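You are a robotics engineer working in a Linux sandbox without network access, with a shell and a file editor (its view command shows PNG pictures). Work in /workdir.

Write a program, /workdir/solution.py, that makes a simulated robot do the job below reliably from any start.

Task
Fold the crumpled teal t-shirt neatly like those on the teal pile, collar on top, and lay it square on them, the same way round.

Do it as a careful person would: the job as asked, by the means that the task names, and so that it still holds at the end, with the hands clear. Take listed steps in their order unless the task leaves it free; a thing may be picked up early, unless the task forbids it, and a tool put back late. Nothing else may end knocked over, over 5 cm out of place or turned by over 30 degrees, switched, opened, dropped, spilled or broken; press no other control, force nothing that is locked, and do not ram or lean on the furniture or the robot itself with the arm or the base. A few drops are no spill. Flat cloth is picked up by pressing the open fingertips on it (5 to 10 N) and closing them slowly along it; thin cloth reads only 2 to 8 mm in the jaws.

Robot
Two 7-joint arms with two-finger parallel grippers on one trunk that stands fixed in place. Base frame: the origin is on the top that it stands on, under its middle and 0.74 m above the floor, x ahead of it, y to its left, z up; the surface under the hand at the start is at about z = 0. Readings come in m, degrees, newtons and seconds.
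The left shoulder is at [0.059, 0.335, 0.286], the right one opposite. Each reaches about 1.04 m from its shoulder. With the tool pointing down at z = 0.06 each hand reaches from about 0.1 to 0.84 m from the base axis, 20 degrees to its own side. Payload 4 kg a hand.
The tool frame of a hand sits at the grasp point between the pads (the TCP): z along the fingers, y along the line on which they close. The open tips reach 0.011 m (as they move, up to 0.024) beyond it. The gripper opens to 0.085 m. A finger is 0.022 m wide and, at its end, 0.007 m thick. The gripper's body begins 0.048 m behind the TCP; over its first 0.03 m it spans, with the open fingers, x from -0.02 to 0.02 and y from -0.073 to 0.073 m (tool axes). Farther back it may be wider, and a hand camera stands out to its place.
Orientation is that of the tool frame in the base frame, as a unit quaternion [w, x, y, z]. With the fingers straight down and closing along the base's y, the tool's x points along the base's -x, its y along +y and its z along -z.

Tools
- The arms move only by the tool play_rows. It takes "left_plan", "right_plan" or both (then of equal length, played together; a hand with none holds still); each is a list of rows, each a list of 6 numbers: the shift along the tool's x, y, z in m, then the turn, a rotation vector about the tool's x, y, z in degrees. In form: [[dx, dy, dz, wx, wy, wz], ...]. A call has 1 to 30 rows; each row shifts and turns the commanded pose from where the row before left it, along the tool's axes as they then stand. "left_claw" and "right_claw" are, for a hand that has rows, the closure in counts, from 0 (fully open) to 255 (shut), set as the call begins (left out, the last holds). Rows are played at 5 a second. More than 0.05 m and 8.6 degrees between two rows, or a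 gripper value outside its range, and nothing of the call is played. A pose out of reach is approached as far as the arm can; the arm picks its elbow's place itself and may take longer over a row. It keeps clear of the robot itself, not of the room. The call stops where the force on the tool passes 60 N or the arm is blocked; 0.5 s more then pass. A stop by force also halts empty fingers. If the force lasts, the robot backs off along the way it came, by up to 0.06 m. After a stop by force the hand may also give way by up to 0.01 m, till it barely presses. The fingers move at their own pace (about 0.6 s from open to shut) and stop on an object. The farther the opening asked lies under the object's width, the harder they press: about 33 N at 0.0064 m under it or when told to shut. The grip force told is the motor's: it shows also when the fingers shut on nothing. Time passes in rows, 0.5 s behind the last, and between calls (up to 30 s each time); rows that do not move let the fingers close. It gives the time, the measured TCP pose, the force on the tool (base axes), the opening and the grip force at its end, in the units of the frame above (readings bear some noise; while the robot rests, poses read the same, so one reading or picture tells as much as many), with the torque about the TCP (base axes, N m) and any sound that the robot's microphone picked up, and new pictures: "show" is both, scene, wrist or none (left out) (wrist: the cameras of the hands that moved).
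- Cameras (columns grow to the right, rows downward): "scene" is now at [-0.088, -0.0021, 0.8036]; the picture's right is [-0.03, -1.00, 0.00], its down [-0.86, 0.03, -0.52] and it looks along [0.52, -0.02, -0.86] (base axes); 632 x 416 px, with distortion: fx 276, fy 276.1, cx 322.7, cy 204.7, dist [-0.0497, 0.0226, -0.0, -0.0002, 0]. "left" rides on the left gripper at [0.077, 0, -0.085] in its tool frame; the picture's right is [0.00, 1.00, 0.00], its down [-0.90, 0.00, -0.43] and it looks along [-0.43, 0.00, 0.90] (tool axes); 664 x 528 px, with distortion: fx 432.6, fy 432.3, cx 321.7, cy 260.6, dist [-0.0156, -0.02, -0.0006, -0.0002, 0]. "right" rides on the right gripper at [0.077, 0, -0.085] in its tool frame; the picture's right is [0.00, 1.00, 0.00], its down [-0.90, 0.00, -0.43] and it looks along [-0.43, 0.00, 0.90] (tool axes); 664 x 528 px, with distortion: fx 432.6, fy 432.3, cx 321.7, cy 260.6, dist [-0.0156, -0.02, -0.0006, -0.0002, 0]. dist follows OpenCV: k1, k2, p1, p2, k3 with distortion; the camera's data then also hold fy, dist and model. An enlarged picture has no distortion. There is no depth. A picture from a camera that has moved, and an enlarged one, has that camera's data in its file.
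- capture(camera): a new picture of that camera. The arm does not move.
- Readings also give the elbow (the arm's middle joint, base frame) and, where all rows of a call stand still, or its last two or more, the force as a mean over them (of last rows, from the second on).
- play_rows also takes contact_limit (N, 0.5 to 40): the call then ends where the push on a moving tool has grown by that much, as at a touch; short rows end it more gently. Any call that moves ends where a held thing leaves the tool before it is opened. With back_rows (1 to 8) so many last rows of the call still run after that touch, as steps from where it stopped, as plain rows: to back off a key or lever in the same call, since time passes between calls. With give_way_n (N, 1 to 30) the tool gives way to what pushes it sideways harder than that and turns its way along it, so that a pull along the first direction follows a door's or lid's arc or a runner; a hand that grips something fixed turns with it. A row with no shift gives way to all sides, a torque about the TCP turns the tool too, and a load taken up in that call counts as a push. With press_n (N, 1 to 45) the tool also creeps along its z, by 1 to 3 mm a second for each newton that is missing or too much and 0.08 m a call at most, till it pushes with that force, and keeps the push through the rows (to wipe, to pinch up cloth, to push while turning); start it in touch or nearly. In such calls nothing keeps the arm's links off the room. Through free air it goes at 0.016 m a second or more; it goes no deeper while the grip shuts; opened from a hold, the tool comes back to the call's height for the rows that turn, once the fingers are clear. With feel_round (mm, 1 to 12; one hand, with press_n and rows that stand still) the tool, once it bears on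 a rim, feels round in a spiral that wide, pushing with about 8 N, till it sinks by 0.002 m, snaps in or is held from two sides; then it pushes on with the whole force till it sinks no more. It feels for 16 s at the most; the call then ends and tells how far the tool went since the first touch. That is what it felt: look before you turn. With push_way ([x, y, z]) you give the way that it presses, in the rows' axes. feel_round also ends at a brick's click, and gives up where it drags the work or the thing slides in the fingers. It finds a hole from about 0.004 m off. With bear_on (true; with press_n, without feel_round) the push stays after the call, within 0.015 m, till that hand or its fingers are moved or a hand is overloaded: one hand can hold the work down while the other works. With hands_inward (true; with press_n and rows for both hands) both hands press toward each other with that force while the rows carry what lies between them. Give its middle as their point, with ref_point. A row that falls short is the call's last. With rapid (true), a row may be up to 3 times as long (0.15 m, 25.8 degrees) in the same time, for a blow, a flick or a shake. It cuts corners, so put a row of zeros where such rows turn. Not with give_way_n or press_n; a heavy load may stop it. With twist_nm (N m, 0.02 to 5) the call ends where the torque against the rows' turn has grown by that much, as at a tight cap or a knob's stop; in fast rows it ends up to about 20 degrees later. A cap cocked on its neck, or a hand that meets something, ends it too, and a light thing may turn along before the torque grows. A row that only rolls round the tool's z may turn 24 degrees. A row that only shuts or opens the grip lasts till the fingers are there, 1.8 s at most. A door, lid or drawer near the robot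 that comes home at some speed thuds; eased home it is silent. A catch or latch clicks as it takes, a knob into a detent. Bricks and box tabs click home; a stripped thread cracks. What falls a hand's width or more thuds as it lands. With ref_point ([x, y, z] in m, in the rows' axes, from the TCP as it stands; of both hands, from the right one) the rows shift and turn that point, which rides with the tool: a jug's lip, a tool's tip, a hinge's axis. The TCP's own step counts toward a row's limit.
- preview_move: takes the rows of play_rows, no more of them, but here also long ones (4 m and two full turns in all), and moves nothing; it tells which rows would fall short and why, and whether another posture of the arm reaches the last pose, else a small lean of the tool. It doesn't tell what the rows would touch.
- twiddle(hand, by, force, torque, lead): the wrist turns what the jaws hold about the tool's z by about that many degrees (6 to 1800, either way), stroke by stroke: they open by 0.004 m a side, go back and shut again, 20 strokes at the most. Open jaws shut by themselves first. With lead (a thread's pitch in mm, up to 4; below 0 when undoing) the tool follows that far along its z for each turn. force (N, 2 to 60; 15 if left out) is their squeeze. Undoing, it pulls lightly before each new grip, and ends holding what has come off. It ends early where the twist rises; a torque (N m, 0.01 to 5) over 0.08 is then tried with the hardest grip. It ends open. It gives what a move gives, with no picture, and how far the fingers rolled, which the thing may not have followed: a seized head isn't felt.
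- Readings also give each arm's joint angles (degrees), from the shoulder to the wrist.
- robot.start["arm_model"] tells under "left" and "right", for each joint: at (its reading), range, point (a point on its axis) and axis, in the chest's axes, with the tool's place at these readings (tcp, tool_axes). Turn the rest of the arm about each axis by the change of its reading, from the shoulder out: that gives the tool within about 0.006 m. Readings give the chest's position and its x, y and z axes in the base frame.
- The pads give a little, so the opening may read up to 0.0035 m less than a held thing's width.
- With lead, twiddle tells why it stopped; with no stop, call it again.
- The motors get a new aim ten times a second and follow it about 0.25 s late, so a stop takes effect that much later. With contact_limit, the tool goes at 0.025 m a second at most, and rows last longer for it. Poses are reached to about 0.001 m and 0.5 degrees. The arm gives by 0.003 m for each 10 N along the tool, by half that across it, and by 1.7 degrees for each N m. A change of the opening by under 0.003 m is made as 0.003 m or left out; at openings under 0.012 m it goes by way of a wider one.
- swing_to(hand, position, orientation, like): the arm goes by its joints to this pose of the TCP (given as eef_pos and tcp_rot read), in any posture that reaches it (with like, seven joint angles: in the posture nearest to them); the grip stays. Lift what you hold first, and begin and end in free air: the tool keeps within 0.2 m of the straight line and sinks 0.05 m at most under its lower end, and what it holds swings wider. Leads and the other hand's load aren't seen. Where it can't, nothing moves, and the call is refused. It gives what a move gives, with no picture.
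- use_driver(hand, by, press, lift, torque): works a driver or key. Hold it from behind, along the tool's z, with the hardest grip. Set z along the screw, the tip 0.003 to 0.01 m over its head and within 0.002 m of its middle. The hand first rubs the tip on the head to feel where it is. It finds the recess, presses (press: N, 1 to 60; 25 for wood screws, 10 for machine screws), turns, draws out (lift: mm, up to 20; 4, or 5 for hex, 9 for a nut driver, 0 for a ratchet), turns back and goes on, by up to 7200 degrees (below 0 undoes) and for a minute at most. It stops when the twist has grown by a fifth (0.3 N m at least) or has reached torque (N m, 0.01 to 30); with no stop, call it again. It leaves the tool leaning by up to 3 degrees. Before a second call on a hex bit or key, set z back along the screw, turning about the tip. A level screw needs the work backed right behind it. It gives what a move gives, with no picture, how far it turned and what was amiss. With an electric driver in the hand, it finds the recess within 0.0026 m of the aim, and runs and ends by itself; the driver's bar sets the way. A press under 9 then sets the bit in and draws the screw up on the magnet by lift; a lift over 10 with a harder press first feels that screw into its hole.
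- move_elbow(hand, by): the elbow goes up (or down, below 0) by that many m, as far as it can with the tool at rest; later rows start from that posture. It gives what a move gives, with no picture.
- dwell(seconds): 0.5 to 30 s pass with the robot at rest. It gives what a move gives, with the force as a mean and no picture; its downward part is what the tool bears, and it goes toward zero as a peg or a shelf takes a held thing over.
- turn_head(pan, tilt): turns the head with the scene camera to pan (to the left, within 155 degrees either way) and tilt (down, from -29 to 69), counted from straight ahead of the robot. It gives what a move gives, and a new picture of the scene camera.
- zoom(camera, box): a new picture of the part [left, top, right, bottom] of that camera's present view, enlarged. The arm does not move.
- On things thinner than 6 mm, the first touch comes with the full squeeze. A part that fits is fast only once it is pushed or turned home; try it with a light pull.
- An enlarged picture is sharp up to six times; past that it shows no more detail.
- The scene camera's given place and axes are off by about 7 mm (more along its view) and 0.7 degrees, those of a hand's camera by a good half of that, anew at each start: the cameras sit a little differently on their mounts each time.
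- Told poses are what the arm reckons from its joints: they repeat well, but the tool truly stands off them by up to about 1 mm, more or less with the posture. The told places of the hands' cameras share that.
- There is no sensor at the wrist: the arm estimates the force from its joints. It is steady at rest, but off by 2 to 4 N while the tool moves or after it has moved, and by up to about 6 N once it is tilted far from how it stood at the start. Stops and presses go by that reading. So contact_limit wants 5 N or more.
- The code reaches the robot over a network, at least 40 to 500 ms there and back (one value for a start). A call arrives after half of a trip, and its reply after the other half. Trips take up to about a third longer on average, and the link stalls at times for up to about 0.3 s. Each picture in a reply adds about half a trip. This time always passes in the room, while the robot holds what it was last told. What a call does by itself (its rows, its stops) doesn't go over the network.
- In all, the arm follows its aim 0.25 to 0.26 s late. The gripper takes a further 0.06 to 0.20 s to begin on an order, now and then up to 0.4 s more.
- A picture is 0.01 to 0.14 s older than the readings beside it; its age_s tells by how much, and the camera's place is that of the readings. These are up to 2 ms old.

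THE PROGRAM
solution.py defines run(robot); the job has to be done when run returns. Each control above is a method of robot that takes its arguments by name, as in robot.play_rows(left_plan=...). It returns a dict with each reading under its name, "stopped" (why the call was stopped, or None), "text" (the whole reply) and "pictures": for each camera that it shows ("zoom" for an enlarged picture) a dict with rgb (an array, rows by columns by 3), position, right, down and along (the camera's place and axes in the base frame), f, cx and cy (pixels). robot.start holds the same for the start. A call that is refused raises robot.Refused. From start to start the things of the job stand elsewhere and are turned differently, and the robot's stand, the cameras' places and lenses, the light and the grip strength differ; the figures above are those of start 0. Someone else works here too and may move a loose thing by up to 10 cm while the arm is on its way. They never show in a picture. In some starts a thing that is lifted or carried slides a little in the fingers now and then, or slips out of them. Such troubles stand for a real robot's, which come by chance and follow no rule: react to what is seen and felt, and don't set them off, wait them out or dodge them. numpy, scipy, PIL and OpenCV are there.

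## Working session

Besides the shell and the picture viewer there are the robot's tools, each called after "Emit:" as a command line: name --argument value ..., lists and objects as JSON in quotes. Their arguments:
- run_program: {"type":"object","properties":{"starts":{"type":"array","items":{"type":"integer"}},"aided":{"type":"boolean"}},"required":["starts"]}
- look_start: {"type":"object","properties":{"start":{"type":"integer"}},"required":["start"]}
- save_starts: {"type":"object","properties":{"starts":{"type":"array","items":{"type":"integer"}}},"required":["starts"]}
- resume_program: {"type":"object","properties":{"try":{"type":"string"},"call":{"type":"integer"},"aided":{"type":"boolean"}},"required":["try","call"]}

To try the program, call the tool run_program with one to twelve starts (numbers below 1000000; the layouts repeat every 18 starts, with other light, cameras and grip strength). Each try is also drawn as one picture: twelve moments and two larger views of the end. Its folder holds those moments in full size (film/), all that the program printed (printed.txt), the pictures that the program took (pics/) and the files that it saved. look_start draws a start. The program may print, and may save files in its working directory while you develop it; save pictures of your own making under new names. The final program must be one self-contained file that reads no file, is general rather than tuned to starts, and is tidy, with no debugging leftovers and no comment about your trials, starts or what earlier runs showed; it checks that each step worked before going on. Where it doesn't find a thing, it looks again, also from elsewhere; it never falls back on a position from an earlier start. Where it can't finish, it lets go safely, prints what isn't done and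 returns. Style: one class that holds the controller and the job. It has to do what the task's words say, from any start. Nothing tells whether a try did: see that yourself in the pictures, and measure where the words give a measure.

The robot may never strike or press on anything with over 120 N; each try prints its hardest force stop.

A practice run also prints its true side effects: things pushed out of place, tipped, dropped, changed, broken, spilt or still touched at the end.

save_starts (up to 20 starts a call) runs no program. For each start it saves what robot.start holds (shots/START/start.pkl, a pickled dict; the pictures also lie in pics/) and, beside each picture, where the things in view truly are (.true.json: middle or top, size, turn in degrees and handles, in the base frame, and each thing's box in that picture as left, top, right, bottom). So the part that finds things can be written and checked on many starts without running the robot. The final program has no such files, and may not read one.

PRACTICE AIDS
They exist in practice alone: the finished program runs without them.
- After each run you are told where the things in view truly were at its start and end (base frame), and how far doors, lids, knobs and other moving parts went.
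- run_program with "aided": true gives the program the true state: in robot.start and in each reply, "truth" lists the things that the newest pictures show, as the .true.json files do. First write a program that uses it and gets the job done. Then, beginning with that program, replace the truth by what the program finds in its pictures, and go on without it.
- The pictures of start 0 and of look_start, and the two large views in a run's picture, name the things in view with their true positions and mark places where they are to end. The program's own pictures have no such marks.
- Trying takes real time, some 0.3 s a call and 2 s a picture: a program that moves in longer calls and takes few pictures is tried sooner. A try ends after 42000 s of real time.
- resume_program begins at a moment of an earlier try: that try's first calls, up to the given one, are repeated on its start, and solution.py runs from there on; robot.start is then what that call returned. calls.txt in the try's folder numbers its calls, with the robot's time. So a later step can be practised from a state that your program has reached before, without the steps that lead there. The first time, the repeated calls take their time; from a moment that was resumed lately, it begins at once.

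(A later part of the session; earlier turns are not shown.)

```bash
cd /workdir/src; sed -n 1,420p p4_class.py
```

```text
class ShirtFolder:
    """The controller and the job. A step that goes wrong raises RuntimeError; the job then lets go and looks again."""

    V = dict(carry=(0.045, 0.008, 20), put=(0.02, 0.024, 0.025, 0.015))

    def __init__(self, robot):
        self.robot = robot
        self.reply = robot.start
        self.mounts = {name: np.zeros(6) for name in ('scene', *HANDS)}
        self.pose = {}
        for hand in HANDS:
            forearm = bearing(np.subtract(self.reply[f'{hand}_eef_pos'], self.reply[f'{hand}_elbow']))
            self.pose[hand] = read_pose(self.reply, hand, forearm - SIDE[hand] * self.joints(hand)[6])
        self.holding = set()
        # How far it is from each place to where a wall may stand and to the pile, and how high the pile is
        self.space = SimpleNamespace(walls=np.ones(SHAPE), pile=np.ones(SHAPE), top=0.0)
        self.scene = self.seen = self.table = self.room = self.pile = self.hub = self.expected = self.places = None
        self.place = self.collar_angle = None       # known from the time that the shirt has been laid out flat
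        self.on_pile = False
        self.draws = self.lays = self.tucks = self.setbacks = 0

    # ------------------------------------------------------------ moving

    @property
    def width(self):
        """The width to fold the shirt to; it spreads a little as it is laid on the pile."""
        return self.pile.width - 0.013

    @property
    def length(self):
        """The length to fold the shirt to; it too grows a little."""
        return self.pile.length - 0.01

    def joints(self, hand):
        return np.array(self.reply[f'{hand}_joint angles'])

    def move(self, ways, step=0.048, opening=None, **options):
        """Plays the rows that lead each hand through its poses; with a contact_limit a touch ends them."""
        if opening is not None:
            options.update({f'{hand}_claw': round(255 * (1 - opening / FULL_OPENING)) for hand in ways})
        ahead = in_rows(self.pose, ways, step)
        shortfalls = 0
        while shortfalls < 4 and (count := min(30, len(next(iter(ahead.values()))))):
            rows = {f'{hand}_plan': rows_between([self.pose[hand], *poses[:count]]) for hand, poses in ahead.items()}
            self.reply = self.robot.play_rows(**rows, **options)
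            if not self.reply['stopped'] and 'out of reach' not in self.reply['text']:
                self.pose.update({hand: poses[count - 1] for hand, poses in ahead.items()})
                ahead = {hand: poses[count:] for hand, poses in ahead.items()}
                continue
            self.read_poses(ways)
            if self.reply['stopped']:
                if 'contact_limit' in options:
                    return
                raise RuntimeError(self.reply['stopped'])
            shortfalls += 1
            scale = [1, 1, 1, 0.002, 0.002, 0.002]
            off = sum(distance(poses[:count] * scale, self.pose[hand] * scale) for hand, poses in ahead.items())
            rest = {hand: poses[off.argmin() + 1 + shortfalls:] for hand, poses in ahead.items()}
            ahead = in_rows(self.pose, rest, step)
        if max(distance(self.pose[hand][:3], way[-1][:3]) for hand, way in ways.items()) > 0.025:
            raise RuntimeError('a hand fell short of its pose')

    def read_poses(self, hands):
        self.pose.update({hand: read_pose(self.reply, hand, self.pose[hand][3]) for hand in hands})

    def set_jaws(self, hands, opening):
        self.move({hand: [self.pose[hand]] for hand in hands}, opening=opening)

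    def is_clear(self, legs, least):
        """Whether the arms keep this margin, or the one that they have now, in going these ways one after the other."""
        poses = {hand: self.pose[hand][None] for hand in HANDS}
        for ways in legs:
            rows = in_rows({hand: poses[hand][-1] for hand in ways}, ways, 0.04)
            count = len(next(iter(rows.values())))
            poses = {hand: np.vstack([poses[hand], rows.get(hand, poses[hand][[-1] * count])]) for hand in HANDS}
        models = self.robot.start['arm_model']
        balls, margins = zip(*(followed(hand, poses[hand], self.space, models[hand], self.joints(hand)) for hand in HANDS))
        margins = np.column_stack([*margins, gap(*balls) - 0.004])
        return (margins > np.minimum(least, margins[0] - 0.002)).all()

    def candidates(self, choices, give, leasts=LEAST_MARGINS, tries=None, **options):
        """Pairs of a plan for these choices and a margin to try it with, in order; a tight margin adds to the cost."""
        for comfort in COMFORTS:
            found = plans(choices, give, self.pose, self.space, comfort, **options)[:tries]
            yield from sorted(itertools.product(found, leasts), key=lambda pair: pair[0].cost - 3000 * pair[1])

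    def first_clear(self, choices, give, trouble, **options):
        """The easiest plan for these choices that the arms can follow from where they are."""
        for plan, least in self.candidates(choices, give, **options):
            if self.is_clear([plan.tracks], least):
                return plan
        raise RuntimeError(trouble)

    def route(self, goals, least, then=()):
        """Legs that take empty hands to their goals, together or in turn; None if they, or the ways then, are not clear."""
        orders = [[list(goals)]]
        if len(goals) > 1:
            orders += [[[hand] for hand in order] for order in itertools.permutations(goals)]
        for order in orders:
            at, legs = dict(self.pose), []
            for hands in order:
                arches = {hand: orbit(hand, at[hand], goals[hand], 6) for hand in hands}
                for arch in arches.values():
                    arch[:, 2] = np.maximum(arch[:, 2], 0.12)
                arches = plans([(arches, 0)], [CARRYING] * 6, at, self.space, least=-np.inf)[0].tracks
                legs.append({hand: [*arches[hand], goals[hand]] for hand in hands})
                at.update({hand: goals[hand] for hand in hands})
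            if self.is_clear(legs, least):
                return legs if not then or self.is_clear([*legs, *then], least) else None
        return None

    def go(self, goals, opening=None):
        """Takes empty hands to their goals; False if there is no clear way."""
        legs = next(filter(None, (self.route(goals, least) for least in LEAST_MARGINS)), [])
        for leg in legs:
            self.move(leg, opening=opening)
        return bool(legs)

    def approach(self, choices, give, leasts=LEAST_MARGINS, tries=8):
        """The easiest plan for these choices that has a clear way, with the legs that lead above its start; or None."""
        choices = [({hand: np.vstack([track[0] + [0, 0, 0.07, 0, 0, 0], track]) for hand, track in tracks.items()}, extra)
                   for tracks, extra in choices]
        for plan, least in self.candidates(choices, [give[0], *give], leasts, tries, regrip=True):
            legs = self.route({hand: track[0] for hand, track in plan.tracks.items()}, least, then=[plan.tracks])
            if legs:
                tracks = {hand: track[1:] for hand, track in plan.tracks.items()}
                return SimpleNamespace(legs=legs, tracks=tracks, choice=plan.choice, cost=plan.cost)
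        return None

    def park(self):
        """Takes the empty hands out of the scene camera's view of the work, with their elbows up."""
        goals = {hand: PARK[hand] + [0, 0, 0, np.clip(self.pose[hand][3], -100, 100), 0, 0]
                 for hand in HANDS if hand not in self.holding}
        away = {hand: goal for hand, goal in goals.items() if distance(self.pose[hand][:3], goal[:3]) > 0.01}
        if away and self.go(away):
            self.read_poses(away)
        for hand, goal in goals.items():
            if distance(self.pose[hand][:3], goal[:3]) > 0.01 or abs(self.joints(hand)[2]) > 15:
                axes = tool_axes(goal)
                self.reply = self.robot.swing_to(hand=hand, position=(goal[:3] - TIP * axes[:, 2]).tolist(),
                                                 orientation=np.roll(Rotation.from_matrix(axes).as_quat(), 1).tolist(),
                                                 like=[-4, 0, 0, 98, 0, 82, float(-SIDE[hand] * goal[3])])
                self.pose[hand] = read_pose(self.reply, hand, goal[3])

    def let_go(self):
        """Lowers what the hands hold onto the table, opens them and parks them."""
        hands = list(self.holding)
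        if hands:
            if max(self.pose[hand][2] for hand in hands) > 0.09:
                with contextlib.suppress(RuntimeError):
                    self.lower(hands)
            self.set_jaws(hands, 0.05)
            self.holding.clear()
        low = {hand: [pose + [0, 0, 0.12 - pose[2], 0, 0, 0]] for hand, pose in self.pose.items() if pose[2] < 0.1}
        if low:
            self.move(low)
        self.park()

    def lower(self, hands):
        """Brings these hands down over the middle of the free table, or as near to it as they get."""
        over = self.hub - np.mean([self.pose[hand][:2] for hand in hands], 0)
        choices = [({hand: np.array([[*(self.pose[hand][:2] + share * over), z, self.pose[hand][3], 0, 0]
                                     for z in (max(self.pose[hand][2], 0.2), 0.07)]) for hand in hands}, 30 * (1 - share))
                   for share in (1, 0.6, 0.3, 0)]
        self.move(self.first_clear(choices, [DANGLING] * 2, 'the hands cannot come down', least=-0.02).tracks)

    # ------------------------------------------------------------ holding cloth

    def pinch(self, plan, opening, shape, layers=2, base=0.0):
        """Pinches the cloth at the start of a plan's tracks."""
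        if not plan:
            raise RuntimeError('the hands cannot reach the cloth there')
        for leg in plan.legs:
            self.move(leg, opening=opening)
        if shape and self.setbacks < 3 and self.has_moved(shape):
            raise RuntimeError('the shirt has been moved')
        ways = {}
        for hand, track in plan.tracks.items():
            low = base - 0.0043 + 0.7 * LAYER * layers + corner_drop(track[0])
            ways[hand] = [np.r_[track[0, :2], low + above, track[0, 3:]] for above in (0.025, 0.006, 0)]
        self.move(ways)
        self.holding |= set(ways)
        self.set_jaws(ways, 0)
        self.check_hold()

    def check_hold(self):
        if any(self.reply[f'{hand}_opening'] < 0.0009 for hand in self.holding):
            raise RuntimeError('a hand has no cloth')

    def carry(self, tracks, step=0.045):
        self.move(tracks, step)
        self.check_hold()

    def set_down(self, tracks, opening, step=0.045):
        """Carries the cloth along withdrawn tracks, lets go of it and parks."""
        tracks = {hand: track + np.outer(corner_drop(track), [0, 0, 1, 0, 0, 0]) for hand, track in tracks.items()}
        self.carry({hand: track[:-2] for hand, track in tracks.items()}, step)
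        self.set_jaws(tracks, opening)
        self.holding.clear()
        self.move({hand: track[-2:] for hand, track in tracks.items()}, 0.02)
        self.park()

    # ------------------------------------------------------------ looking

    def capture(self, camera):
        return remounted(self.robot.capture(camera=camera)['pictures'][camera], self.mounts[camera])

    def aim_head(self, pan):
        self.reply = self.robot.turn_head(pan=pan, tilt=62)
        self.scene = self.reply['pictures']['scene']

    def zoom(self, points):
        """An enlarged scene picture that shows these points."""
        pixels = project(self.scene, points)
        size = np.array(self.scene['rgb'].shape[1::-1]) - 1
        box = np.r_[np.clip(pixels.min(0), 0, size - 40), np.clip(pixels.max(0), 40, size)]
        picture = self.robot.zoom(camera='scene', box=[int(value) for value in box])['pictures']['zoom']
        return remounted(picture, self.mounts['scene'])

    def zoom_round(self, centre, radius):
        return self.zoom(at_height(ring(centre, radius), 0.0))

    def look_down(self, point, angle=None):
        """A picture from a hand's camera straight above this point; with an angle, its long side runs that way."""
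        choices = []
        for hand, turn in itertools.product(HANDS, range(-150, 180, 30)):
            azimuth = bearing(point - SHOULDER[hand][:2]) + turn
            pose = np.r_[point, 0.47, azimuth, 17 * heading(azimuth)]
            pose[:3] -= tool_axes(pose) @ [0.077, 0, -0.085 - TIP]
            if angle is None or abs(heading(azimuth) @ heading(angle)) < 0.4:
                choices.append(({hand: pose[None]}, 0))
        for plan in plans(choices, [(RIGID, 4, 4)], self.pose, self.space):
            (hand, track), = plan.tracks.items()
            if self.go({hand: track[0]}, FULL_OPENING):
                return self.capture(hand)
        raise RuntimeError('no camera gets above that place')

    def other_views(self):
        """Pictures of the table from further places, for a thing that has not been found."""
        for pan in (45, -45):
            self.aim_head(pan)
            picture = self.capture('scene')
            self.aim_head(0)
            yield picture
        for point in ([0.3, 0.55], [0.3, -0.55], [0.3, 0.15], [0.3, -0.15]):
            if sample(self.table, point) > 0:
                picture = self.look_down(np.array(point))
                self.park()
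                yield picture

    def shapes_in(self, picture, z, least=0.008, beside_pile=False):
        """The teal things that a picture shows on the table, taken to lie at height z; the largest first."""
        image = top_view(picture, z)
        unseen = morph(image.max(-1) == 0, cv2.MORPH_DILATE, 0.005)
        if beside_pile:
            rays = np.vstack([at_height(self.pile.corners, top) for top in (0, self.pile.top)]) - picture['position']
            hidden = picture['position'] + rays * (z - picture['position'][2]) / rays[:, 2:]
            image[morph(filled(hidden[:, :2]), cv2.MORPH_DILATE, 0.012)] = 0
        masks = [mask for mask in cloth_patches(image, least) if np.median(self.table[mask]) > 0]
        shapes = [shape_of(mask, image) for mask in masks]
        for shape in shapes:
            shape.z, shape.whole = z, not (shape.mask & unseen).any()
        return shapes

    def find_shirt(self):
        """The shirt's shape on the table; the smaller it is, the higher its edges are taken to lie."""
        def pictures():
            yield self.zoom_round(self.expected, 0.33)
            yield self.zoom_round(self.hub, 0.7)
            yield from self.other_views()

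        for picture in pictures():
            for shirt in self.shapes_in(picture, 0.004, beside_pile=True)[:1]:
                if not shirt.whole or picture['f'] < 450:
                    picture = self.zoom_round(shirt.centre, 0.38)
                height = np.clip(0.0005 / shirt.area, 0.004, 0.012)
                shirt = (self.shapes_in(picture, height, beside_pile=True) or [shirt])[0]
                self.expected = shirt.centre
                return shirt
        raise RuntimeError('the shirt is nowhere in sight')

    def seen_from_above(self, frame):
        """The frame of a folded shirt, measured from straight above, where its thickness does not distort it."""
        picture = self.look_down(frame.shape.centre, frame.angle)
        self.park()
        for shape in self.shapes_in(picture, frame.shape.z, beside_pile=True)[:1]:
            if shape.whole and 0.82 < shape.area / frame.shape.area < 1.1:
                return SimpleNamespace(**{**vars(squared_up(shape, frame.angle)), 'shape': frame.shape})
        return frame

    def has_moved(self, shape):
        """Whether cloth now shows where the picture of this shape had none."""
        now = self.shapes_in(self.zoom_round(shape.centre, 0.33), shape.z, 0.002, beside_pile=True)
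        before = np.any([shape.mask, shape.image.max(-1) == 0, *cloth_patches(shape.image, 0.0005)], 0)
        before = morph(before, cv2.MORPH_DILATE, 0.006)
        return sum((other.mask & ~before).sum() for other in now) * CELL ** 2 > 0.0007

    def pile_has_moved(self):
        """Whether the pile's print lies elsewhere, or bare table shows where the pile stood."""
        picture, stood = self.zoom_round(self.pile.centre, 0.3), filled(self.pile.corners)
        marks = cell_points(np.argwhere(print_mask(top_view(picture, self.pile.top)) & stood))
        if len(marks) * CELL ** 2 > 0.7 * self.pile.printed and distance(marks.mean(0), self.pile.mark) > 0.016:
            return True
        return wood_mask(top_view(picture, self.pile.top / 2))[stood].mean() > 0.1

    # ------------------------------------------------------------ getting to know the table

    def calibrate(self):
        """Finds how the cameras sit on their mounts, from views of the table's grain; returns those views."""
        views = []
        first = {hand: np.sign(self.pose[hand][3]) for hand in HANDS}
        for x, y, turn, lean in ((0.41, 0.24, 65, 0), (0.42, 0.22, 0, 15), (0.38, 0.25, -65, 0)):
            goals = {hand: np.array([x, y * SIDE[hand], 0.33, turn * first[hand], lean, 0]) for hand in HANDS}
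            if not self.go(goals, FULL_OPENING):
                self.park()
                self.go(goals, FULL_OPENING)
            views += [(hand, self.capture(hand)) for hand in HANDS]
        self.park()
        views += [('scene', self.zoom_round([0.3, y], 0.3)) for y in (0.18, -0.18)]
        errors, agreeing = mount_errors(views[::-1])
        if agreeing < 20:
            print('The cameras could hardly be checked against each other.')
        self.mounts = errors
        return [remounted(picture, errors[name]) for name, picture in views]

    def survey(self):
        """Checks the cameras and finds the table, the free space round it and the pile."""
        self.mounts = {name: np.zeros(6) for name in self.mounts}
        self.aim_head(0)
        views = self.calibrate()
        overview = self.capture('scene')
        image = top_view(overview)
        cloth = morph(np.any([np.zeros(SHAPE, bool), *cloth_patches(image, 0.002)], 0), cv2.MORPH_DILATE, 0.012)
        self.seen = largest_part(wood_mask(image) | cloth)
        self.table = depth_in(filled(cell_points(np.argwhere(self.seen)[::20])))
        unwalled = cell_points(np.argwhere(largest_part(self.seen | floor_mask(image, self.seen)))[::20])
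        own = [ring(place[hand][:2], 0.17) for place in (SHOULDER, PARK) for hand in HANDS]
        self.space.walls = depth_in(filled(np.vstack([unwalled, *own])))
        self.find_pile([overview, *views])

    def find_pile(self, pictures):
        """Looks for the pile in these and further pictures, and plans the work beside it."""
        tried = []
        for picture in itertools.chain(pictures, self.other_views()):
            for shape in sorted(self.shapes_in(picture, 0.03, 0.002), key=lambda shape: -shape.printed):
                if shape.printed > 0.0002 and all(distance(shape.centre, point) > 0.15 for point in tried):
                    tried.append(shape.centre)
                    if self.measure_pile(shape.centre):
                        self.park()
                        self.plan_places()
                        return
        raise RuntimeError('the pile is nowhere in sight')

    def measure_pile(self, guess):
        """Measures the pile near this point from above; False if what lies there is none."""
        top, rays = self.pile.top if self.pile else 0.04, []
        aside = 0.0 if self.pile else 0.07 * unit(self.pose['left'][:2] + self.pose['right'][:2] - 2 * guess)
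        for _ in range(4):
            point = guess if rays else guess + aside
            picture = self.look_down(point)
            shapes = [shape for shape in self.shapes_in(picture, top - 0.008) if distance(shape.centre, guess) < 0.17]
            shape = max(shapes, key=lambda shape: shape.printed, default=None)
            if shape is None or shape.printed < 0.0003:
                return False
            rays.append((picture['position'], at_height(shape.marks.mean(0), shape.z)))
            guess = box_round(shape.edge)[0]
            if distance(point, guess) < 0.03 and shape.whole:
                break
        if not self.pile and distance(rays[0][0], rays[-1][0]) > 0.04:
            top = np.clip(crossing([rays[0], rays[-1]])[2], 0.015, 0.12)
            shape = min(self.shapes_in(picture, top - 0.008), key=lambda shape: distance(shape.centre, guess))
        centre, length, width, angle = box_round(shape.edge)
        if shape.area < 0.86 * length * width or not 0.15 < length < 0.3:
            return False
        mark = shape.marks.mean(0)
        angle += 180 * ((mark - centre) @ heading(angle) > 0)
        corners = spot(np.array([[1, 1], [1, -1], [-1, -1], [-1, 1]]) * [length / 2, width / 2], centre, angle)
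        self.pile = SimpleNamespace(centre=centre, length=length, width=width, angle=angle, top=top, mark=mark,
                                    origin=centre - length / 2 * heading(angle), corners=corners, printed=shape.printed)
        self.space.pile, self.space.top = -depth_in(filled(corners)), top + 0.004
        return True

    def plan_places(self):
        """Works out where on the free table each way of laying the shirt leaves the next steps within reach."""
        free = self.seen & ~morph(filled(self.pile.corners), cv2.MORPH_DILATE, 0.01)
        for x, y, radius in ((0.06, 0.33, 0.06), (0.06, -0.33, 0.06), (0.0, 0.0, 0.05), (0.04, 0.0, 0.04)):
            free &= ~filled(ring([x, y], radius))
        self.room = depth_in(free)

        def pair(*points):
            return np.array([[[*point, 0, 0, 0, 0]] for point in points], float)

        def mirrored(*points):
            return np.vstack([points, np.multiply(points, [1, -1])])

        def laying(depth, *offsets):
            return np.array([lay_track(depth, offset) for offset in offsets])

        hanging = np.array([[[0, y, z, 0, 0, 0] for z in (0.1, 0.4)] for y in (0.2, -0.2)])
        self.hub = self.ranked_places(mirrored([-0.13, 0.1], [0.13, 0.1], [0, 0.22]), [hanging], [0])[0].origin
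        self.expected = self.hub
        line = self.ranked_places(mirrored([0, 0.03], [0.25, 0.1], [0.44, 0.13], [0.48, 0.04]),
                                  [laying(LINE_DEPTH, 0), pair((0, 0), (0.43, 0.08)), pair((0, 0), (0.43, -0.08))])
        spread = self.ranked_places(mirrored([-0.06, 0], [-0.02, 0.24], [0.14, 0.18], [0.3, 0.16], [0.3, 0]),
                                    [laying(SPREAD_DEPTH, 0.21, -0.21), pair((0.28, 0.15), (0.28, -0.15)),
                                     pair((-0.03, 0.23), (-0.03, -0.23))])
        sides = {side: [(-0.02, 0.162), (0.315, 0.24)] for side in (1, -1)}
        moves = [laying(HEM_DEPTH, 0.145, -0.145), self.hem_tracks([-0.03, -0.03], 0.2)]
        moves += [self.side_tracks(points, side, self.width / 2) for side, points in sides.items()]
        moves += [tracks[:, :1] for tracks in moves[1:]]
        footprint = mirrored([-0.015, 0.16], [-0.015, 0.05], [0.12, 0.16], [0.23, 0.2], [0.3, 0.235], [0.38, 0.14],
                             [0.41, 0.05])
        flat = self.ranked_places(footprint, moves)[:16]
        for place in flat:
            place.cost += self.folding_cost(place.origin, place.angle, (-0.03, 0.425), sides, LEAST_MARGINS[:1])
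        self.places = {'line': line, 'spread': spread, 'flat': flat}

    def folding_cost(self, origin, angle, ends, sides, leasts=LEAST_MARGINS):
        """How hard it is to fold and pile a flat shirt that lies here, with these ends and these grips on its sides."""
```

```bash
cd /workdir/src; sed -n 420,840p p4_class.py
```

```text
        """How hard it is to fold and pile a flat shirt that lies here, with these ends and these grips on its sides."""
        hem, top = ends
        line = top - self.pile.length
        folds = [self.hem_tracks([hem, hem], line)]
        folds += [self.side_tracks(points, side, self.width / 2) for side, points in sides.items()]
        tasks = [(fold_choices(tracks, origin, angle), FOLDING) for tracks in folds]
        tasks.append((self.pile_choices(spot([line, 0], origin, angle), angle, self.pile.length), PILING))
        cost = 0.0
        for choices, give in tasks:
            plan = self.approach(choices, give, leasts)
            if not plan:
                return UNREACHABLE
            cost += plan.cost
        return min(cost, UNREACHABLE - 1)

    def ranked_places(self, footprint, moves, angles=range(-180, 180, 15)):
        """The best origin at each angle for a footprint that must lie free and moves that must be easy, best first."""
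        grid = np.stack(np.meshgrid(np.arange(0, 0.66, 0.0125), np.arange(-0.66, 0.66, 0.0125)), -1).reshape(-1, 2)
        places, footprint = [], np.vstack([footprint, (footprint + footprint.mean(0)) / 2, footprint.mean(0)])
        for angle in angles:
            crowding = (np.maximum(1 - sample(self.room, spot(footprint, grid[:, None], angle)) / 0.03, 0) ** 2).sum(1)
            keep = np.argsort(crowding)[:800]
            cost = crowding[keep] + (distance(spot(footprint.mean(0), grid[keep], angle), [0.33, 0]) / 0.3) ** 2
            for tracks in moves:
                poses = placed(tracks, 0, angle)[:, None] + np.c_[grid[keep], np.zeros((len(keep), 4))][:, None]
                cost = cost + np.min([sum(awkwardness(hand, track, self.space).mean(-1) for hand, track in way.items())
                                      for way in either_way(poses)], 0)
            places.append(SimpleNamespace(origin=grid[keep[cost.argmin()]], angle=angle, cost=cost.min()))
        return sorted(places, key=lambda place: place.cost)

    # ------------------------------------------------------------ spreading the shirt

    def spread(self, shirt):
        """Takes the shirt by the best hold that it offers: its hem, a cuff, or else any tip."""
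        hems, slanted = ([hem for hem in found if clear_of_print(shirt, hem)]
                         for found in (hems_of(shirt.edge), slanted_hems_of(shirt.edge)))
        cuffs = cuffs_of(shirt.edge)
        promising = self.lays < 6 and self.setbacks < 2 and shirt.area > 0.055
        self.lays += 1
        if promising and hems and shirt.area > 0.07:
            self.spread_by_hem(shirt, hems[0])
        elif promising and cuffs:
            self.spread_by_cuff(shirt, *cuffs[0])
        elif promising and slanted and self.lays < 3:
            self.spread_by_hem(shirt, slanted[0])
        else:
            self.lays = 0
            self.draw_out(shirt)

    def over_table(self, shirt, point):
        """The point, or the nearest one of the shirt that has the table under it."""
        if sample(self.table, point) > 0.006:
            return point
        firm = cell_points(np.argwhere(morph(shirt.mask, cv2.MORPH_ERODE, 0.008) & (self.table > 0.008)))
        return firm[distance(firm, point).argmin()]

    def draw_out(self, shirt):
        """Takes the cloth by a tip, draws it out in a line and spreads it between that tip and the far one."""
        tips = tips_of(shirt)[:3]
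        choices, places = [], []
        for (rank, tip), (hand, other) in itertools.product(enumerate(tips), (HANDS, HANDS[::-1])):
            start = np.r_[self.over_table(shirt, tip.point + 0.018 * tip.inward), 0, bearing(tip.inward), 0, 0]
            lays = [placed(lay_track(LINE_DEPTH, 0), place.origin, place.angle) for place in self.places['line']]
            costs = [place.cost + awkwardness(hand, lay, self.space).mean()
                     + awkwardness(other, lay[1] * [1, 1, 0, 1, 1, 1], self.space)
                     + 8 * max(0, SIDE[hand] * heading(place.angle)[1] + 0.5)
                     for place, lay in zip(self.places['line'], lays)]
            for k in np.argsort(costs)[:2]:
                lays[k][:, 3], lays[k][-1, 2] = start[3], 0.025
                rise = [start + share * (lays[k][0] - start) + [0, 0, 0.06, 0, 0, 0] for share in (0.2, 0.6)]
                choices.append(({hand: np.vstack([start, rise, lays[k]])}, costs[k] + 30 * ((rank - max(self.draws - 1, 0)) % len(tips))))
                places.append(self.places['line'][k])
        self.draws += 1
        plan = self.approach(choices, [GRABBING] + [DANGLING] * 8)
        self.pinch(plan, 0.045, shirt)
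        (hand, track), = plan.tracks.items()
        self.carry({hand: track[1:]})
        self.expected = spot([0.22, 0], places[plan.choice].origin, places[plan.choice].angle)
        self.take_far_tip(hand, HANDS[hand == 'left'])
        lifts = self.lifts(self.pose, SPREAD_DEPTH)
        self.carry(self.first_clear(lifts, [CARRYING] * 5, 'the hands cannot lift the cloth', least=-0.012).tracks)
        self.stretch()
        self.lay('spread')

    def take_far_tip(self, hand, other):
        """Gives the other hand a thin tip at the far end of the cloth that trails from the one."""
        refused = []
        for last in (False, False, True):
            line = self.find_shirt()
            farthest = distance(line.edge, self.pose[hand][:2]).max()
            tips, choices = [], []
            for tip in corners(line.edge, 0.02, 35):
                short = farthest - distance(tip.point, self.pose[hand][:2])
                if short < 0.08:
                    tried = sum(distance(tip.point, point) < 0.04 for point in refused)
                    grip = np.r_[self.over_table(line, tip.point + 0.013 * tip.inward), 0, bearing(tip.inward) + 90, 0, 0]
                    choices.append(({other: grip[None]}, short / 0.02 - tip.turn / 8 + 20 * tried))
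                    tips.append(tip.point)
            if not tips:
                raise RuntimeError('the cloth shows no far tip')
            plan = self.approach(choices, [GRABBING])
            self.pinch(plan, 0.034, line)
            if last or self.reply[f'{other}_opening'] < 0.0055:
                return
            refused.append(tips[plan.choice])
            self.set_jaws([other], 0.034)
            self.holding.discard(other)
            self.move({other: [self.pose[other] + [0, 0, 0.1, 0, 0, 0]]})
            self.park()

    def spread_by_cuff(self, shirt, cuff, sleeve):
        """Spreads the shirt between an open cuff and the end that lies farthest from it, which lays the hem bare."""
        far = shirt.edge[distance(shirt.edge, cuff).argmax()]
        near = shirt.edge[distance(shirt.edge, far) < 0.035]
        inward = unit(near.mean(0) - far + 0.01 * unit(shirt.centre - far))
        grips = [(cuff + 0.014 * sleeve, bearing(sleeve)), (far + 0.018 * inward, bearing(inward))]
        plan = self.approach(self.lift_choices(shirt, grips, SPREAD_DEPTH), [GRABBING] + [CARRYING] * 5, tries=12)
        self.pinch(plan, 0.038, shirt)
        self.carry({hand: track[1:] for hand, track in plan.tracks.items()})
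        self.stretch()
        self.lay('spread')

    def spread_by_hem(self, shirt, hem):
        """Holds the shirt up by these corners of its hem and lays it out flat on its front."""
        opening, inset = HEM_PINCH
        across = unit(hem[1] - hem[0])
        grips = [(corner + inset * left_of(across) + 0.014 * sign * across, bearing(across) + 90)
                 for corner, sign in zip(hem, (1, -1))]
        lifts, whole, give = self.lift_choices(shirt, grips, HEM_DEPTH), [], [PINCHING] + [CARRYING] * 5
        for lift, cost in lifts[:2]:
            side = np.sign((lift['right'][0, :2] - lift['left'][0, :2]) @ across)
            hanging = {hand: track[-1] for hand, track in lift.items()}
            for way in self.lay_ways(hanging, 'flat', -side if shirt.printed > 0.0002 else side)[:10]:
                whole.append(({hand: np.vstack([lift[hand], way.tracks[hand]]) for hand in HANDS}, cost + way.cost))
        plan = self.approach(whole, give + LAYING, tries=24) or self.approach(lifts, give, tries=12)
        self.pinch(plan, opening, shirt)
        self.carry({hand: track[1:len(give)] for hand, track in plan.tracks.items()})
        self.place = self.lay('flat')
        self.collar_angle, self.tucks = self.place.angle, 0

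    def lifts(self, start, depth):
        """Choices of tracks from these poses to where the hands hold cloth up, side by side over the free table."""
        line, high = start['left'][:2] - start['right'][:2], depth + 0.05
        span, heights = min(np.linalg.norm(line), 0.4), [0.1, 0.2, high / 2 + 0.13, high, high]
        return [(swing_tracks(start, side_by_side(self.hub + [ahead, 0], span), heights),
                 40 * ahead + (wrapped(bearing(line) - 90) / 90) ** 2) for ahead in (0, 0.04, 0.08)]

    def lift_choices(self, shirt, grips, depth):
        """The lifts from two (point, closing angle) grips, by either hand, with the grips as their first poses."""
        starts = either_way([np.r_[self.over_table(shirt, point), 0, closing + 90, 0, 0] for point, closing in grips])
        return [({hand: np.vstack([start[hand], tracks[hand]]) for hand in HANDS}, cost)
                for lifts in zip(*(self.lifts(start, depth) for start in starts))
                for start, (tracks, cost) in zip(starts, lifts)]

    def stretch(self):
        """Moves the hands apart till the cloth between them is taut."""
        slack = 0.5 - distance(self.pose['left'][:2], self.pose['right'][:2])
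        apart = {hand: [self.pose[hand] + [0, SIDE[hand] * slack / 2, 0, 0, 0, 0]] for hand in HANDS}
        self.move(apart, 0.01, contact_limit=5)
        self.check_hold()

    def front_faces_robot(self):
        """Whether the scene camera sees the print on the cloth that hangs between the hands."""
        middle = (self.pose['left'][:3] + self.pose['right'][:3]) / 2
        chest = [middle + [0, y, z] for y, z in itertools.product((-0.14, 0.14), (0.04 - middle[2], -0.03))]
        picture = self.zoom(chest)
        image, decoy = picture['rgb'].copy(), project(picture, at_height(ring(self.pile.mark, 0.05), self.pile.top))
        cv2.fillConvexPoly(image, cv2.convexHull(decoy.astype(np.int32)), (0, 0, 0))
        return shows_print(image)

    def lay_ways(self, hanging, kind, front_down):
        """Ways to lay cloth from these poses at a place of this kind, the likeliest first.

        front_down is the side of a place (1 left, -1 right) that the left hand is on when the front comes to lie below.
        """
        depth, lean, slack = (HEM_DEPTH, 25, -0.005) if kind == 'flat' else (SPREAD_DEPTH, 0, 0.012)
        span, ways = distance(hanging['left'][:2], hanging['right'][:2]) - slack, []
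        for place, side in itertools.product(self.places[kind], (1, -1)):
            lays = {hand: placed(withdrawn(lay_track(depth, side * SIDE[hand] * span / 2, lean)), place.origin, place.angle)
                    for hand in HANDS}
            heights = np.linspace(hanging['left'][2], depth + 0.04, 4)
            swing = swing_tracks(hanging, {hand: lays[hand][0] for hand in HANDS}, heights)
            for hand in HANDS:
                lays[hand][:, 3] = swing[hand][-1, 3]
            ways.append(SimpleNamespace(tracks={hand: np.vstack([swing[hand][1:-1], lays[hand]]) for hand in HANDS},
                                        cost=place.cost + (100 if kind == 'flat' else 12) * (side != front_down),
                                        place=place, turn=wrapped(place.angle - 90 + 90 * side),
                                        middle=spot([depth / 2, 0], place.origin, place.angle)))
        return sorted(ways, key=lambda way: way.cost + (way.turn / 65) ** 4)

    def lay(self, kind):
        """Lays the hanging cloth, front down if it can be done, at a place of this kind, and returns the place."""
        ways = self.lay_ways(self.pose, kind, 1 if self.front_faces_robot() else -1)[:32]
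        plan = self.first_clear([(way.tracks, way.cost) for way in ways], LAYING, 'there is no place to lay the cloth')
        self.expected = ways[plan.choice].middle
        self.set_down(plan.tracks, 0.035)
        return ways[plan.choice].place

    # ------------------------------------------------------------ folding

    def is_smooth(self, frame):
        """Whether a spread shirt shows its full length and width, its collar and both its shoulders."""
        neck, misfit = neck_in(frame)
        drop = frame.length - profile(frame, (1, 0), neck + np.array([-1, 1]) * self.width / 2).min()
        if self.lays > 3:
            return frame.length > 0.385 and frame.width > 0.285 and misfit < 0.007 and drop < 0.05 and abs(neck) < 0.035
        return frame.length > 0.41 and frame.width > 0.303 and misfit < 0.0055 and drop < 0.04 and abs(neck) < 0.015

    def fold_on(self, frame):
        """Takes the next step in folding the shirt; False if it lies as no step of the folding should leave it."""
        pile, long = self.pile, frame.length > 0.375
        reach = {side: np.median(flank(frame, side)[1]) for side in (1, -1)}
        if frame.shape.printed > 0.0002:
            return False
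        if long and frame.width > 0.28:
            return self.begin_folding(frame)
        if long and frame.width > pile.width + 0.035:
            self.fold_side(frame, -1, self.width - reach[1])
            return True
        if not abs(reach[1] + reach[-1] - self.width - (0.003 if long else 0.009)) < SIZE_TOLERANCE:
            return False
        side = max((1, -1), key=lambda side: flank(frame, side)[1].max() - reach[side])
        if flank(frame, side)[1].max() - reach[side] > STICKING_OUT and self.tucks < 3:
            self.tuck_in(frame, side, reach[side])
        elif long:
            self.fold_hem(frame)
        elif abs(frame.length - self.length) < SIZE_TOLERANCE:
            self.put_on_pile(frame)
        else:
            return False
        return True

    def begin_folding(self, frame):
        """Folds the first side of a flat shirt; False if it has to be laid anew."""
        if not self.is_smooth(frame):
            return False
        sides = {side: side_grips(frame, side) for side in (1, -1)}
        if self.folding_cost(frame.origin, frame.angle, (0, frame.length), sides) == UNREACHABLE:
            self.place.cost += 20
            return False
        self.fold_side(frame, 1, neck_in(frame)[0] + self.width / 2)
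        return True

    def fold(self, frame, tracks, opening, layers):
        plan = self.approach(fold_choices(tracks, frame.origin, frame.angle), FOLDING)
        self.pinch(plan, opening, frame.shape, layers)
        self.set_down({hand: track[1:] for hand, track in plan.tracks.items()}, 0.022, 0.03)

    def side_tracks(self, points, side, line):
        """Tracks, in the shirt's frame, that fold these (along, out) points of a side in over the line that far out."""
        (hem, sleeve), (opening, inset) = points, SIDE_PINCH

        def track(along, out, inset, lean):
            end = 2 * line - out + inset + 0.85 * opening - 0.003
            return fold_track((along, side * (out - inset)), (along, side * end), 90, lean, 0.7, 0.008)

        return np.array([wiped(track(*hem, inset, 0)), withdrawn(track(*sleeve, 0.013, 30))])

    def fold_side(self, frame, side, line):
        """Folds a side in by its hem and its sleeve."""
        self.fold(frame, self.side_tracks(side_grips(frame, side), side, line), SIDE_PINCH[0], 2)

    def tuck_in(self, frame, side, line):
        """Turns in the tip that sticks out farthest beyond a folded side."""
        self.tucks += 1
        along, out = flank(frame, side)
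        at, tip = along[out > out.max() - 0.003].mean(), out.max()
        start, end = max(tip - 0.008, line + 0.012), 2 * line - tip - 0.025
        self.fold(frame, [withdrawn(fold_track((at, side * start), (at, side * end), 0, 20, 1.0, 0.017))], 0.04, 2)

    def hem_tracks(self, ends, line):
        """Tracks, in the shirt's frame, that fold the hem, which ends here on the left and right, up over a line."""
        opening, inset = STRIP_PINCH
        return np.array([wiped(fold_track((end + inset, across), (2 * line - end - inset - 0.85 * opening + 0.006, across),
                                          0, 0, 0.75, 0.018))
                         for end, across in zip(ends, np.array([1, -1]) * (self.width / 2 - 0.022))])

    def fold_hem(self, frame):
        """Folds the hem up to the shoulders."""
        offsets = np.array([[1], [-1]]) * (self.width / 2 - 0.022) + [-0.006, 0, 0.006]
        ends = -np.median(profile(frame, (-1, 0), offsets), 1)
        self.fold(frame, self.hem_tracks(ends, frame.length - self.length - 0.01), STRIP_PINCH[0], 4)

    # ------------------------------------------------------------ piling

    def pile_choices(self, origin, angle, length):
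        """Choices of tracks that hang the folded shirt from the ends of its fold and draw it over the pile, collar up."""
        _, inset, lean = self.V['carry']
        low, _, onward, rise = self.V['put']
        pile, depth = self.pile, length - inset - 0.015
        high, end = depth + pile.top + 0.06, (pile.length + length) / 2 - depth - 0.004
        up = [(inset, 0), (0.045, 0.06), (0.12, 0.16), (0.16, high)]
        choices = []
        for side, bulge, beyond in itertools.product((1, -1), (0, 0.12), (0.035, 0.012)):
            if side * heading(pile.angle)[0] > 0.5:
                continue
            start = end + depth + beyond
            down = [(start, high, 0), (start, depth + pile.top, 0.2), (start - 0.06, depth + pile.top - 0.025, 0.3),
                    (end + depth / 2 - 0.02, depth / 2 + pile.top + 0.015, 0.7), (end + 0.02, pile.top + 0.045, 1),
                    (end, pile.top + low, 1), (end - onward, pile.top + low + rise, 1),
                    (end - onward - 0.005, pile.top + 0.11, 0.4)]
            lift, put = {}, {}
            for hand in HANDS:
                out = side * SIDE[hand] * (self.width / 2 - 0.018)
                track = [[along, -out, z, 0, share * lean, 0] for along, z, share in down]
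                put[hand] = reaching_across(hand, placed(track, pile.origin, pile.angle))
                inward = np.clip(0.5 * put[hand][-3, 4:] @ left_of(heading(pile.angle)), -20, 20)
                lift[hand] = placed([[along, out, z, 90, 0, -inward] for along, z in up], origin, angle)
            ends = [{hand: part[hand][k] for hand in HANDS} for part, k in ((lift, -1), (put, 0))]
            tracks = swing_tracks(*ends, [high] * 5)
            for hand, swing in tracks.items():
                swing[:, 0] += bulge * np.array([0, 0.7, 1, 0.9, 0])
                put[hand][:, 3] = swing[-1, 3]
                tracks[hand] = np.vstack([lift[hand], reaching_across(hand, swing[1:-1]), put[hand]])
            choices.append((tracks, 5 * bulge + 150 * (0.035 - beyond)))
        return choices

    def put_on_pile(self, packet):
        if not self.measure_pile(self.pile.centre):
            self.park()
            self.find_pile([self.capture('scene')])
        self.park()
        plan = self.approach(self.pile_choices(packet.origin, packet.angle, packet.length), PILING)
        self.pinch(plan, self.V['carry'][0], packet.shape, 8)
        self.collar_angle, self.on_pile = None, True
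        self.carry({hand: track[1:4] for hand, track in plan.tracks.items()}, 0.035)
        self.carry({hand: track[4:8] for hand, track in plan.tracks.items()})
        self.set_down({hand: track[8:] for hand, track in plan.tracks.items()}, self.V['put'][1], 0.025)

    def lies_square(self, top):
        """Whether the shape of what lies on the pile keeps to the pile's edges and shows the print in its place."""
        pile = self.pile
        edge, size = spot(top.edge - pile.origin, 0, -pile.angle), np.array([pile.length, pile.width])
        frame = SimpleNamespace(edge=edge, length=edge[:, 0].max())
        beyond = (abs(edge - [pile.length / 2, 0]) - size / 2).max()
        sticking_out = max(flank(frame, side)[1].max() - np.median(flank(frame, side)[1]) for side in (1, -1))
        if beyond > 0.022 or (np.ptp(edge, axis=0) - size).max() > 0.028 or sticking_out > 0.015:
            return False
        along, across = spot(top.marks.mean(0) - pile.mark, 0, -pile.angle) if top.printed > 0.0005 else (1, 1)
        return -0.015 < along < 0.04 and abs(across) < 0.028

    def check_pile(self):
        """The closing words if the job ends here; a shirt that lies askew is taken off again while there is time."""
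        pile = self.pile
        picture = self.look_down(pile.centre)
        self.park()
        shapes = [shape for shape in self.shapes_in(picture, pile.top + 0.014) if distance(shape.centre, pile.centre) < 0.2]
        beside = self.shapes_in(self.zoom_round(self.hub, 0.7), 0.004, 0.015, beside_pile=True)
        if beside or not shapes:
            self.on_pile = False
            return None
        top = min(shapes, key=lambda shape: distance(shape.centre, pile.centre))
        if self.lies_square(top):
            return 'The shirt lies folded on the pile.'
        if self.reply['t'] > LAST_RESTART:
            return 'Not done: the shirt is on the pile, but does not lie square on it.'
        self.take_off_pile(top)
        return None

    def take_off_pile(self, top):
        choices = [({hand: np.array([[*top.centre, z, self.pile.angle + turn, 0, 0] for z in (self.pile.top, 0.2, 0.4)])}, 0)
                   for hand, turn in itertools.product(HANDS, (0, 90))]
        plan = self.approach(choices, [GRABBING] + [DANGLING] * 2)
        self.pinch(plan, 0.05, None, 8, self.pile.top + 0.004)
        self.carry({hand: track[1:] for hand, track in plan.tracks.items()})
        self.on_pile = False
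        self.let_go()

    # ------------------------------------------------------------ the job

    def advance(self):
        """Looks how things lie and takes the step that is due; returns the closing words once the job has ended."""
        if self.places is None:
            self.survey()
        if self.on_pile:
            return self.check_pile()
        if self.pile_has_moved():
            self.find_pile([self.capture('scene')])
        shirt = self.find_shirt()
        if self.collar_angle is not None and self.setbacks >= 3:
            self.place.cost += 20
        elif self.collar_angle is not None:
            frame = squared_up(shirt, self.collar_angle)
            if abs(frame.width - self.width) < 0.035:
                frame = self.seen_from_above(frame)
            self.collar_angle = frame.angle
            if self.fold_on(frame):
                return None
        self.collar_angle = None
        if self.reply['t'] > TIME_LIMIT:
            return 'Not done: the shirt is not folded and not on the pile.'
        self.spread(shirt)
        return None

    def work(self):
        troubles = (RuntimeError, ValueError, IndexError, self.robot.Refused)
        for _ in range(STEP_LIMIT):
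            try:
                if words := self.advance():
                    print(words)
                    return
                self.setbacks = 0
            except troubles as trouble:
                print(f'Starting this step again: {trouble}')
                self.setbacks += 1
                with contextlib.suppress(*troubles):
                    self.let_go()
            if self.setbacks > 8:
                break
        print('Not done: the shirt was not seen to lie folded on the pile.')


def run(robot):
    ShirtFolder(robot).work()
```

```bash
cd /workdir/dev; cat devwrap.py e11.py; cat mk.sh mall.sh lg.sh ed.py
```

```text
import time, os, re, builtins, pickle, traceback
np.set_printoptions(precision=3, suppress=True, linewidth=200)
_log=open('log.txt','a',buffering=1)
def log(*a): builtins.print(*a,file=_log)
def start_no(): return int(re.findall(r'start(\d+)',os.getcwd())[-1])
class Spy:
    max_calls=300; max_wall=6300; max_t=360
    def __init__(s,robot): s.r=robot; s.start=robot.start; s.Refused=robot.Refused; s.n=0; s.t0=time.time(); s.truth=None; s.piles=None; s.t=0
    def __getattr__(s,name):
        def call(**k):
            if s.n>s.max_calls or time.time()-s.t0>s.max_wall or s.t>s.max_t: log('GUARD'); builtins.print('GUARD',s.n,s.t); raise SystemExit
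            r=getattr(s.r,name)(**k); s.n+=1; s.t=r.get('t',s.t)
            if name=='play_rows':
                hs=[h for h in HANDS if h+'_plan' in k]
                log(f"{s.n} t={r['t']} w={time.time()-s.t0:.0f} n={len(k[hs[0]+'_plan'])} {str(r['stopped'] or '')[:60]}",*[f"{h[0]}: {read_pose(r,h,0)[:3]} {read_pose(r,h,0)[3:].round()} F{np.array(r[h+'_wrist_force']).round()} o={r[h+'_opening']} e{np.round(r[h+'_elbow'],2)} j{np.round(r[h+'_joint angles']).astype(int)}" for h in hs])
                for ln in r['text'].split('\n'):
                    if 'reach' in ln or 'sound' in ln or 'heard' in ln: log('     !',ln[:200])
            else: log(s.n,name,k)
            T=r.get('truth') or []
            for t in T:
                if 'own_corners' in t: s.truth=t
            s.piles=[t for t in T if 'folded' in t['name'] and 'own_corners' not in t] or s.piles
            return r
        return call
def traced(cls):
    for name in 'survey draw_out take_far_tip spread_by_cuff spread_by_hem front_faces_robot fold_on fold_side tuck_in fold_hem put_on_pile check_pile take_off_pile let_go has_moved pile_has_moved measure_pile find_shirt is_clear seen_from_above'.split():
        def wrap(f,name=name):
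            def g(self,*a,**k):
                if name not in('has_moved','pile_has_moved','find_shirt','front_faces_robot','measure_pile','fold_on','is_clear','seen_from_above'): log('==',name,*[round(float(v),3) for v in a if isinstance(v,(int,float))]); self.story=getattr(self,'story',[])+[name.split('_')[-1]]
                if name=='fold_on':
                    F=a[0]; at=np.array([.03,.1,.2,.3,.37]) if F.length>.3 else np.array([.02,.06,.1,.14,.18]); n=neck_in(F)
                    log(f'   FRAME o={F.origin} a={F.angle:.1f} L={F.length:.3f} W={F.width:.3f} neck={n[0]:.3f} res={n[1]*1000:.1f} left={(1000*profile(F,(0,1),at)).round()} right={(1000*profile(F,(0,-1),at)).round()} out={[round(1000*(flank(F,q)[1].max()-np.median(flank(F,q)[1]))) for q in(1,-1)]} drop={(1000*(F.length-profile(F,(1,0),n[0]+np.array([.08,-.08])))).round()}')
                r=f(self,*a,**k)
                if name=='find_shirt':
                    t=self.robot.truth or {}
                    log(f'   LOOK {self.robot.n} at={r.centre.round(3).tolist()} area={r.area:.3f} print={r.printed:.4f}',{k:np.array(t[k])[...,:2].tolist() if k!='lies_open' and k!='top_z' else t[k] for k in('own_corners','neck','lies_open','top_z') if k in t})
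                elif name=='measure_pile' and r: log('   pile',{k:np.round(v,3).tolist() for k,v in vars(self.pile).items() if k!='corners'},[(p['centre'],p.get('yaw')) for p in self.robot.piles or []])
                elif name=='seen_from_above': log(f'   SCENE o={a[0].origin} a={a[0].angle:.1f} L={a[0].length:.3f} W={a[0].width:.3f}','kept' if r is a[0] else '')
                elif name=='survey': pickle.dump(self.mounts,open('mounts.pkl','wb')); log('   hub',self.hub,*[f'\n   {k}: '+' '.join(f'{p.origin.round(2)}{p.angle}:{p.cost:.1f}' for p in sorted(v,key=lambda p:p.cost)[:16 if k=='flat' else 5]) for k,v in self.places.items()])
                elif name=='check_pile': log('   END',r,self.robot.truth)
                elif name=='is_clear':
                    if not r and not QUIET: log('   not clear',a[1],why())
                elif name=='front_faces_robot' or (name.endswith('moved') and r) or (name=='fold_on' and not r): log('  ',name,r)
                return r
            return g
        setattr(cls,name,wrap(getattr(cls,name)))
traced(ShirtFolder)
def print(*a): log('SAY',*a); builtins.print(*a)
_followed=followed; _eased=eased; LAST={}
_jf=joint_frames
def followed(hand,poses,*a):
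    b,m=_followed(hand,poses,*a); LAST[hand]=(b,m,poses); LAST['args',hand]=a; return b,m
def which_joint(h,i):
    global joint_frames
    seen=[]
    def jf(model,angles): seen.append(angles); return _jf(model,angles)
    joint_frames=jf; a=LAST['args',h]; _followed(h,LAST[h][2][:i+1],*a); joint_frames=_jf
    lo,hi=np.transpose(a[1]['range']); q=seen[-1]; j=np.minimum(q-lo,hi-q).argmin(); return f'J{j+1}{q.round().astype(int).tolist()}'
def why():
    out=[]
    for h in HANDS:
        b,m,P=LAST[h]
        for k,n in enumerate('trunk table space pile joint miss'.split()):
            if m[:,k].min()<0: i=m[:,k].argmin(); out.append(f'{h[0]}.{n}={m[i,k]:.3f}@{i}/{len(P)}{P[i].round(2)}'+(which_joint(h,i) if n=='joint' and DETAIL else ''))
    g=gap(LAST['left'][0],LAST['right'][0])-0.004; i=g.argmin()
    if g[i]<0: out.append(f'gap={g[i]:.3f}@{i}/{len(g)}{LAST["left"][2][i].round(2)}{LAST["right"][2][i].round(2)}')
    return ' '.join(out)
def eased(w,g,space,c):
    r=_eased(w,g,space,c); LAST['eased']=r,space; return r
_plans=plans
def plans(*a,**k):
    f=_plans(*a,**k)
    if not f and not QUIET:
        (P,c,m),space=LAST['eased']; j=m.min(1).argmax(); i=m[j].argmin(); N='trunk table space pile far near bend twist back sway'.split()
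        log('   no plan',m[j].round(3),*[f'{h[0]}{P[h][j,i].round(2)} {N[posture(h,P[h][j,i],space)[1].argmin()]}={posture(h,P[h][j,i],space)[1].min():.3f}' for h in HANDS])
    return f
DETAIL=False; QUIET=False; _fc=ShirtFolder.folding_cost
def fc(self,*a):
    global QUIET
    QUIET=True; r=_fc(self,*a); QUIET=False
    if len(a)<5: log('   folding cost',r)
    return r
ShirtFolder.folding_cost=fc
def pat(s):
    pile=s.pile; z=pile.top+0.012
    def track(b):
        T=[]
        for a in (0.015,0.05,0.11,0.18): T+=[[a,b,z+0.035,0,0,0],[a,b,z,0,0,0],[a,b,z+0.035,0,0,0]]
        return placed(T+[[0.18,b,z+0.09,0,0,0]],pile.origin,pile.angle)
    ch=[({h:track(0)},0) for h in HANDS]
    p=s.approach(ch,[(20,25,3)]*13)
    if not p: log('   no pat'); return
    for leg in p.legs: s.move(leg,opening=0.085)
    (h,T),=p.tracks.items(); T=T-[0,0,0.013,0,0,0]
    for i in range(0,12,3):
        s.move({h:T[i:i+2]},0.02); s.move({h:T[i+2:i+3]},0.02)
    s.move({h:T[12:]}); s.park()
def run(robot):
    R=Spy(robot); R.max_t=470; R.max_wall=8400; s=ShirtFolder(R); k=start_no()//18
    s.V=[dict(carry=(0.045,0.008,20),put=(0.02,0.024,0.025,0.015)),dict(carry=(0.036,0.005,20),put=(0.016,0.022,0.04,0)),dict(carry=(0.036,0.005,20),put=(0.02,0.024,0.025,0.015))][k%3]
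    take=s.take_off_pile; square=s.lies_square; seen={}
    def sq(top): seen['top']=top; r=square(top); log('   SQUARE',r,R.truth); s.story.append('OK' if r else 'REJECT'); return True
    s.lies_square=sq
    log(s.V)
    try:
        s.work()
        if seen and R.t<400:
            R.max_t=500
            if k%2:
                log('== pat'); pat(s); s.check_pile(); s.zoom_round(s.pile.centre,0.2)
            else:
                s.zoom_round(s.pile.centre,0.2); take(seen['top']); log('   moved',s.pile_has_moved()); s.find_shirt()
    finally: builtins.print(' '.join(getattr(s,'story',[])),R.t)
#!/bin/bash
cd /workdir; cat src/p0_head.py src/p1_vision.py src/p2_shape.py src/p3_arm.py src/p4_class.py > solution.py; for f in "$@"; do cat dev/$f >> solution.py; done; python3 -m py_compile solution.py; date
#!/bin/bash
k=$1; shift; L=${@:-0 1 2 3 4 5 6 7 8 9 10 11 12 13 14 15 16 17}
echo $L | tr ' ' '\n' | OMP_NUM_THREADS=1 OPENBLAS_NUM_THREADS=1 xargs -P2 -I{} sh -c "timeout 400 python3 mock2.py $k {} > /tmp/o{}.txt 2>&1"
for l in $L; do grep -v 'The shirt lies' /tmp/o$l.txt | sed -e "s/('line'.*('flat'/ flat/" -e "s/('half'.*('put'/ put/" | tail -6 | cut -c1-260; echo "   notclear $(grep -c 'not clear' /tmp/m_start$((l+18*k))/log.txt)"; done
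#!/bin/bash
# lg.sh run start [from-pattern] : compact log
d=/workdir/runs/$1_start$2/log.txt; [ $1 = m ] && d=/tmp/m_start$2/log.txt
awk -v p="${3:-.}" '$0~p{on=1} on' $d | grep -v '^[0-9]* \(t=\|zoom\|capture\|swing_to\|turn_head\)' | grep -v '^   \(line\|spread\|flat\):' | sed -e "s/{'own_corners.*lies_open'/open/" | uniq | cut -c1-${4:-200}
def sub(f,a,b):
    f='/workdir/'+f if '/' in f else '/workdir/src/'+f
    s=open(f).read(); assert s.count(a)==1,(f,a[:60],s.count(a)); open(f,'w').write(s.replace(a,b))
def between(f,a,z,b):
    f='/workdir/'+f if '/' in f else '/workdir/src/'+f
    s=open(f).read(); assert s.count(a)==1,(f,a[:60],s.count(a)); i=s.index(a); j=s.index(z,i); open(f,'w').write(s[:i]+b+s[j:])
H,V,S,A,C='p0_head.py','p1_vision.py','p2_shape.py','p3_arm.py','p4_class.py'
```

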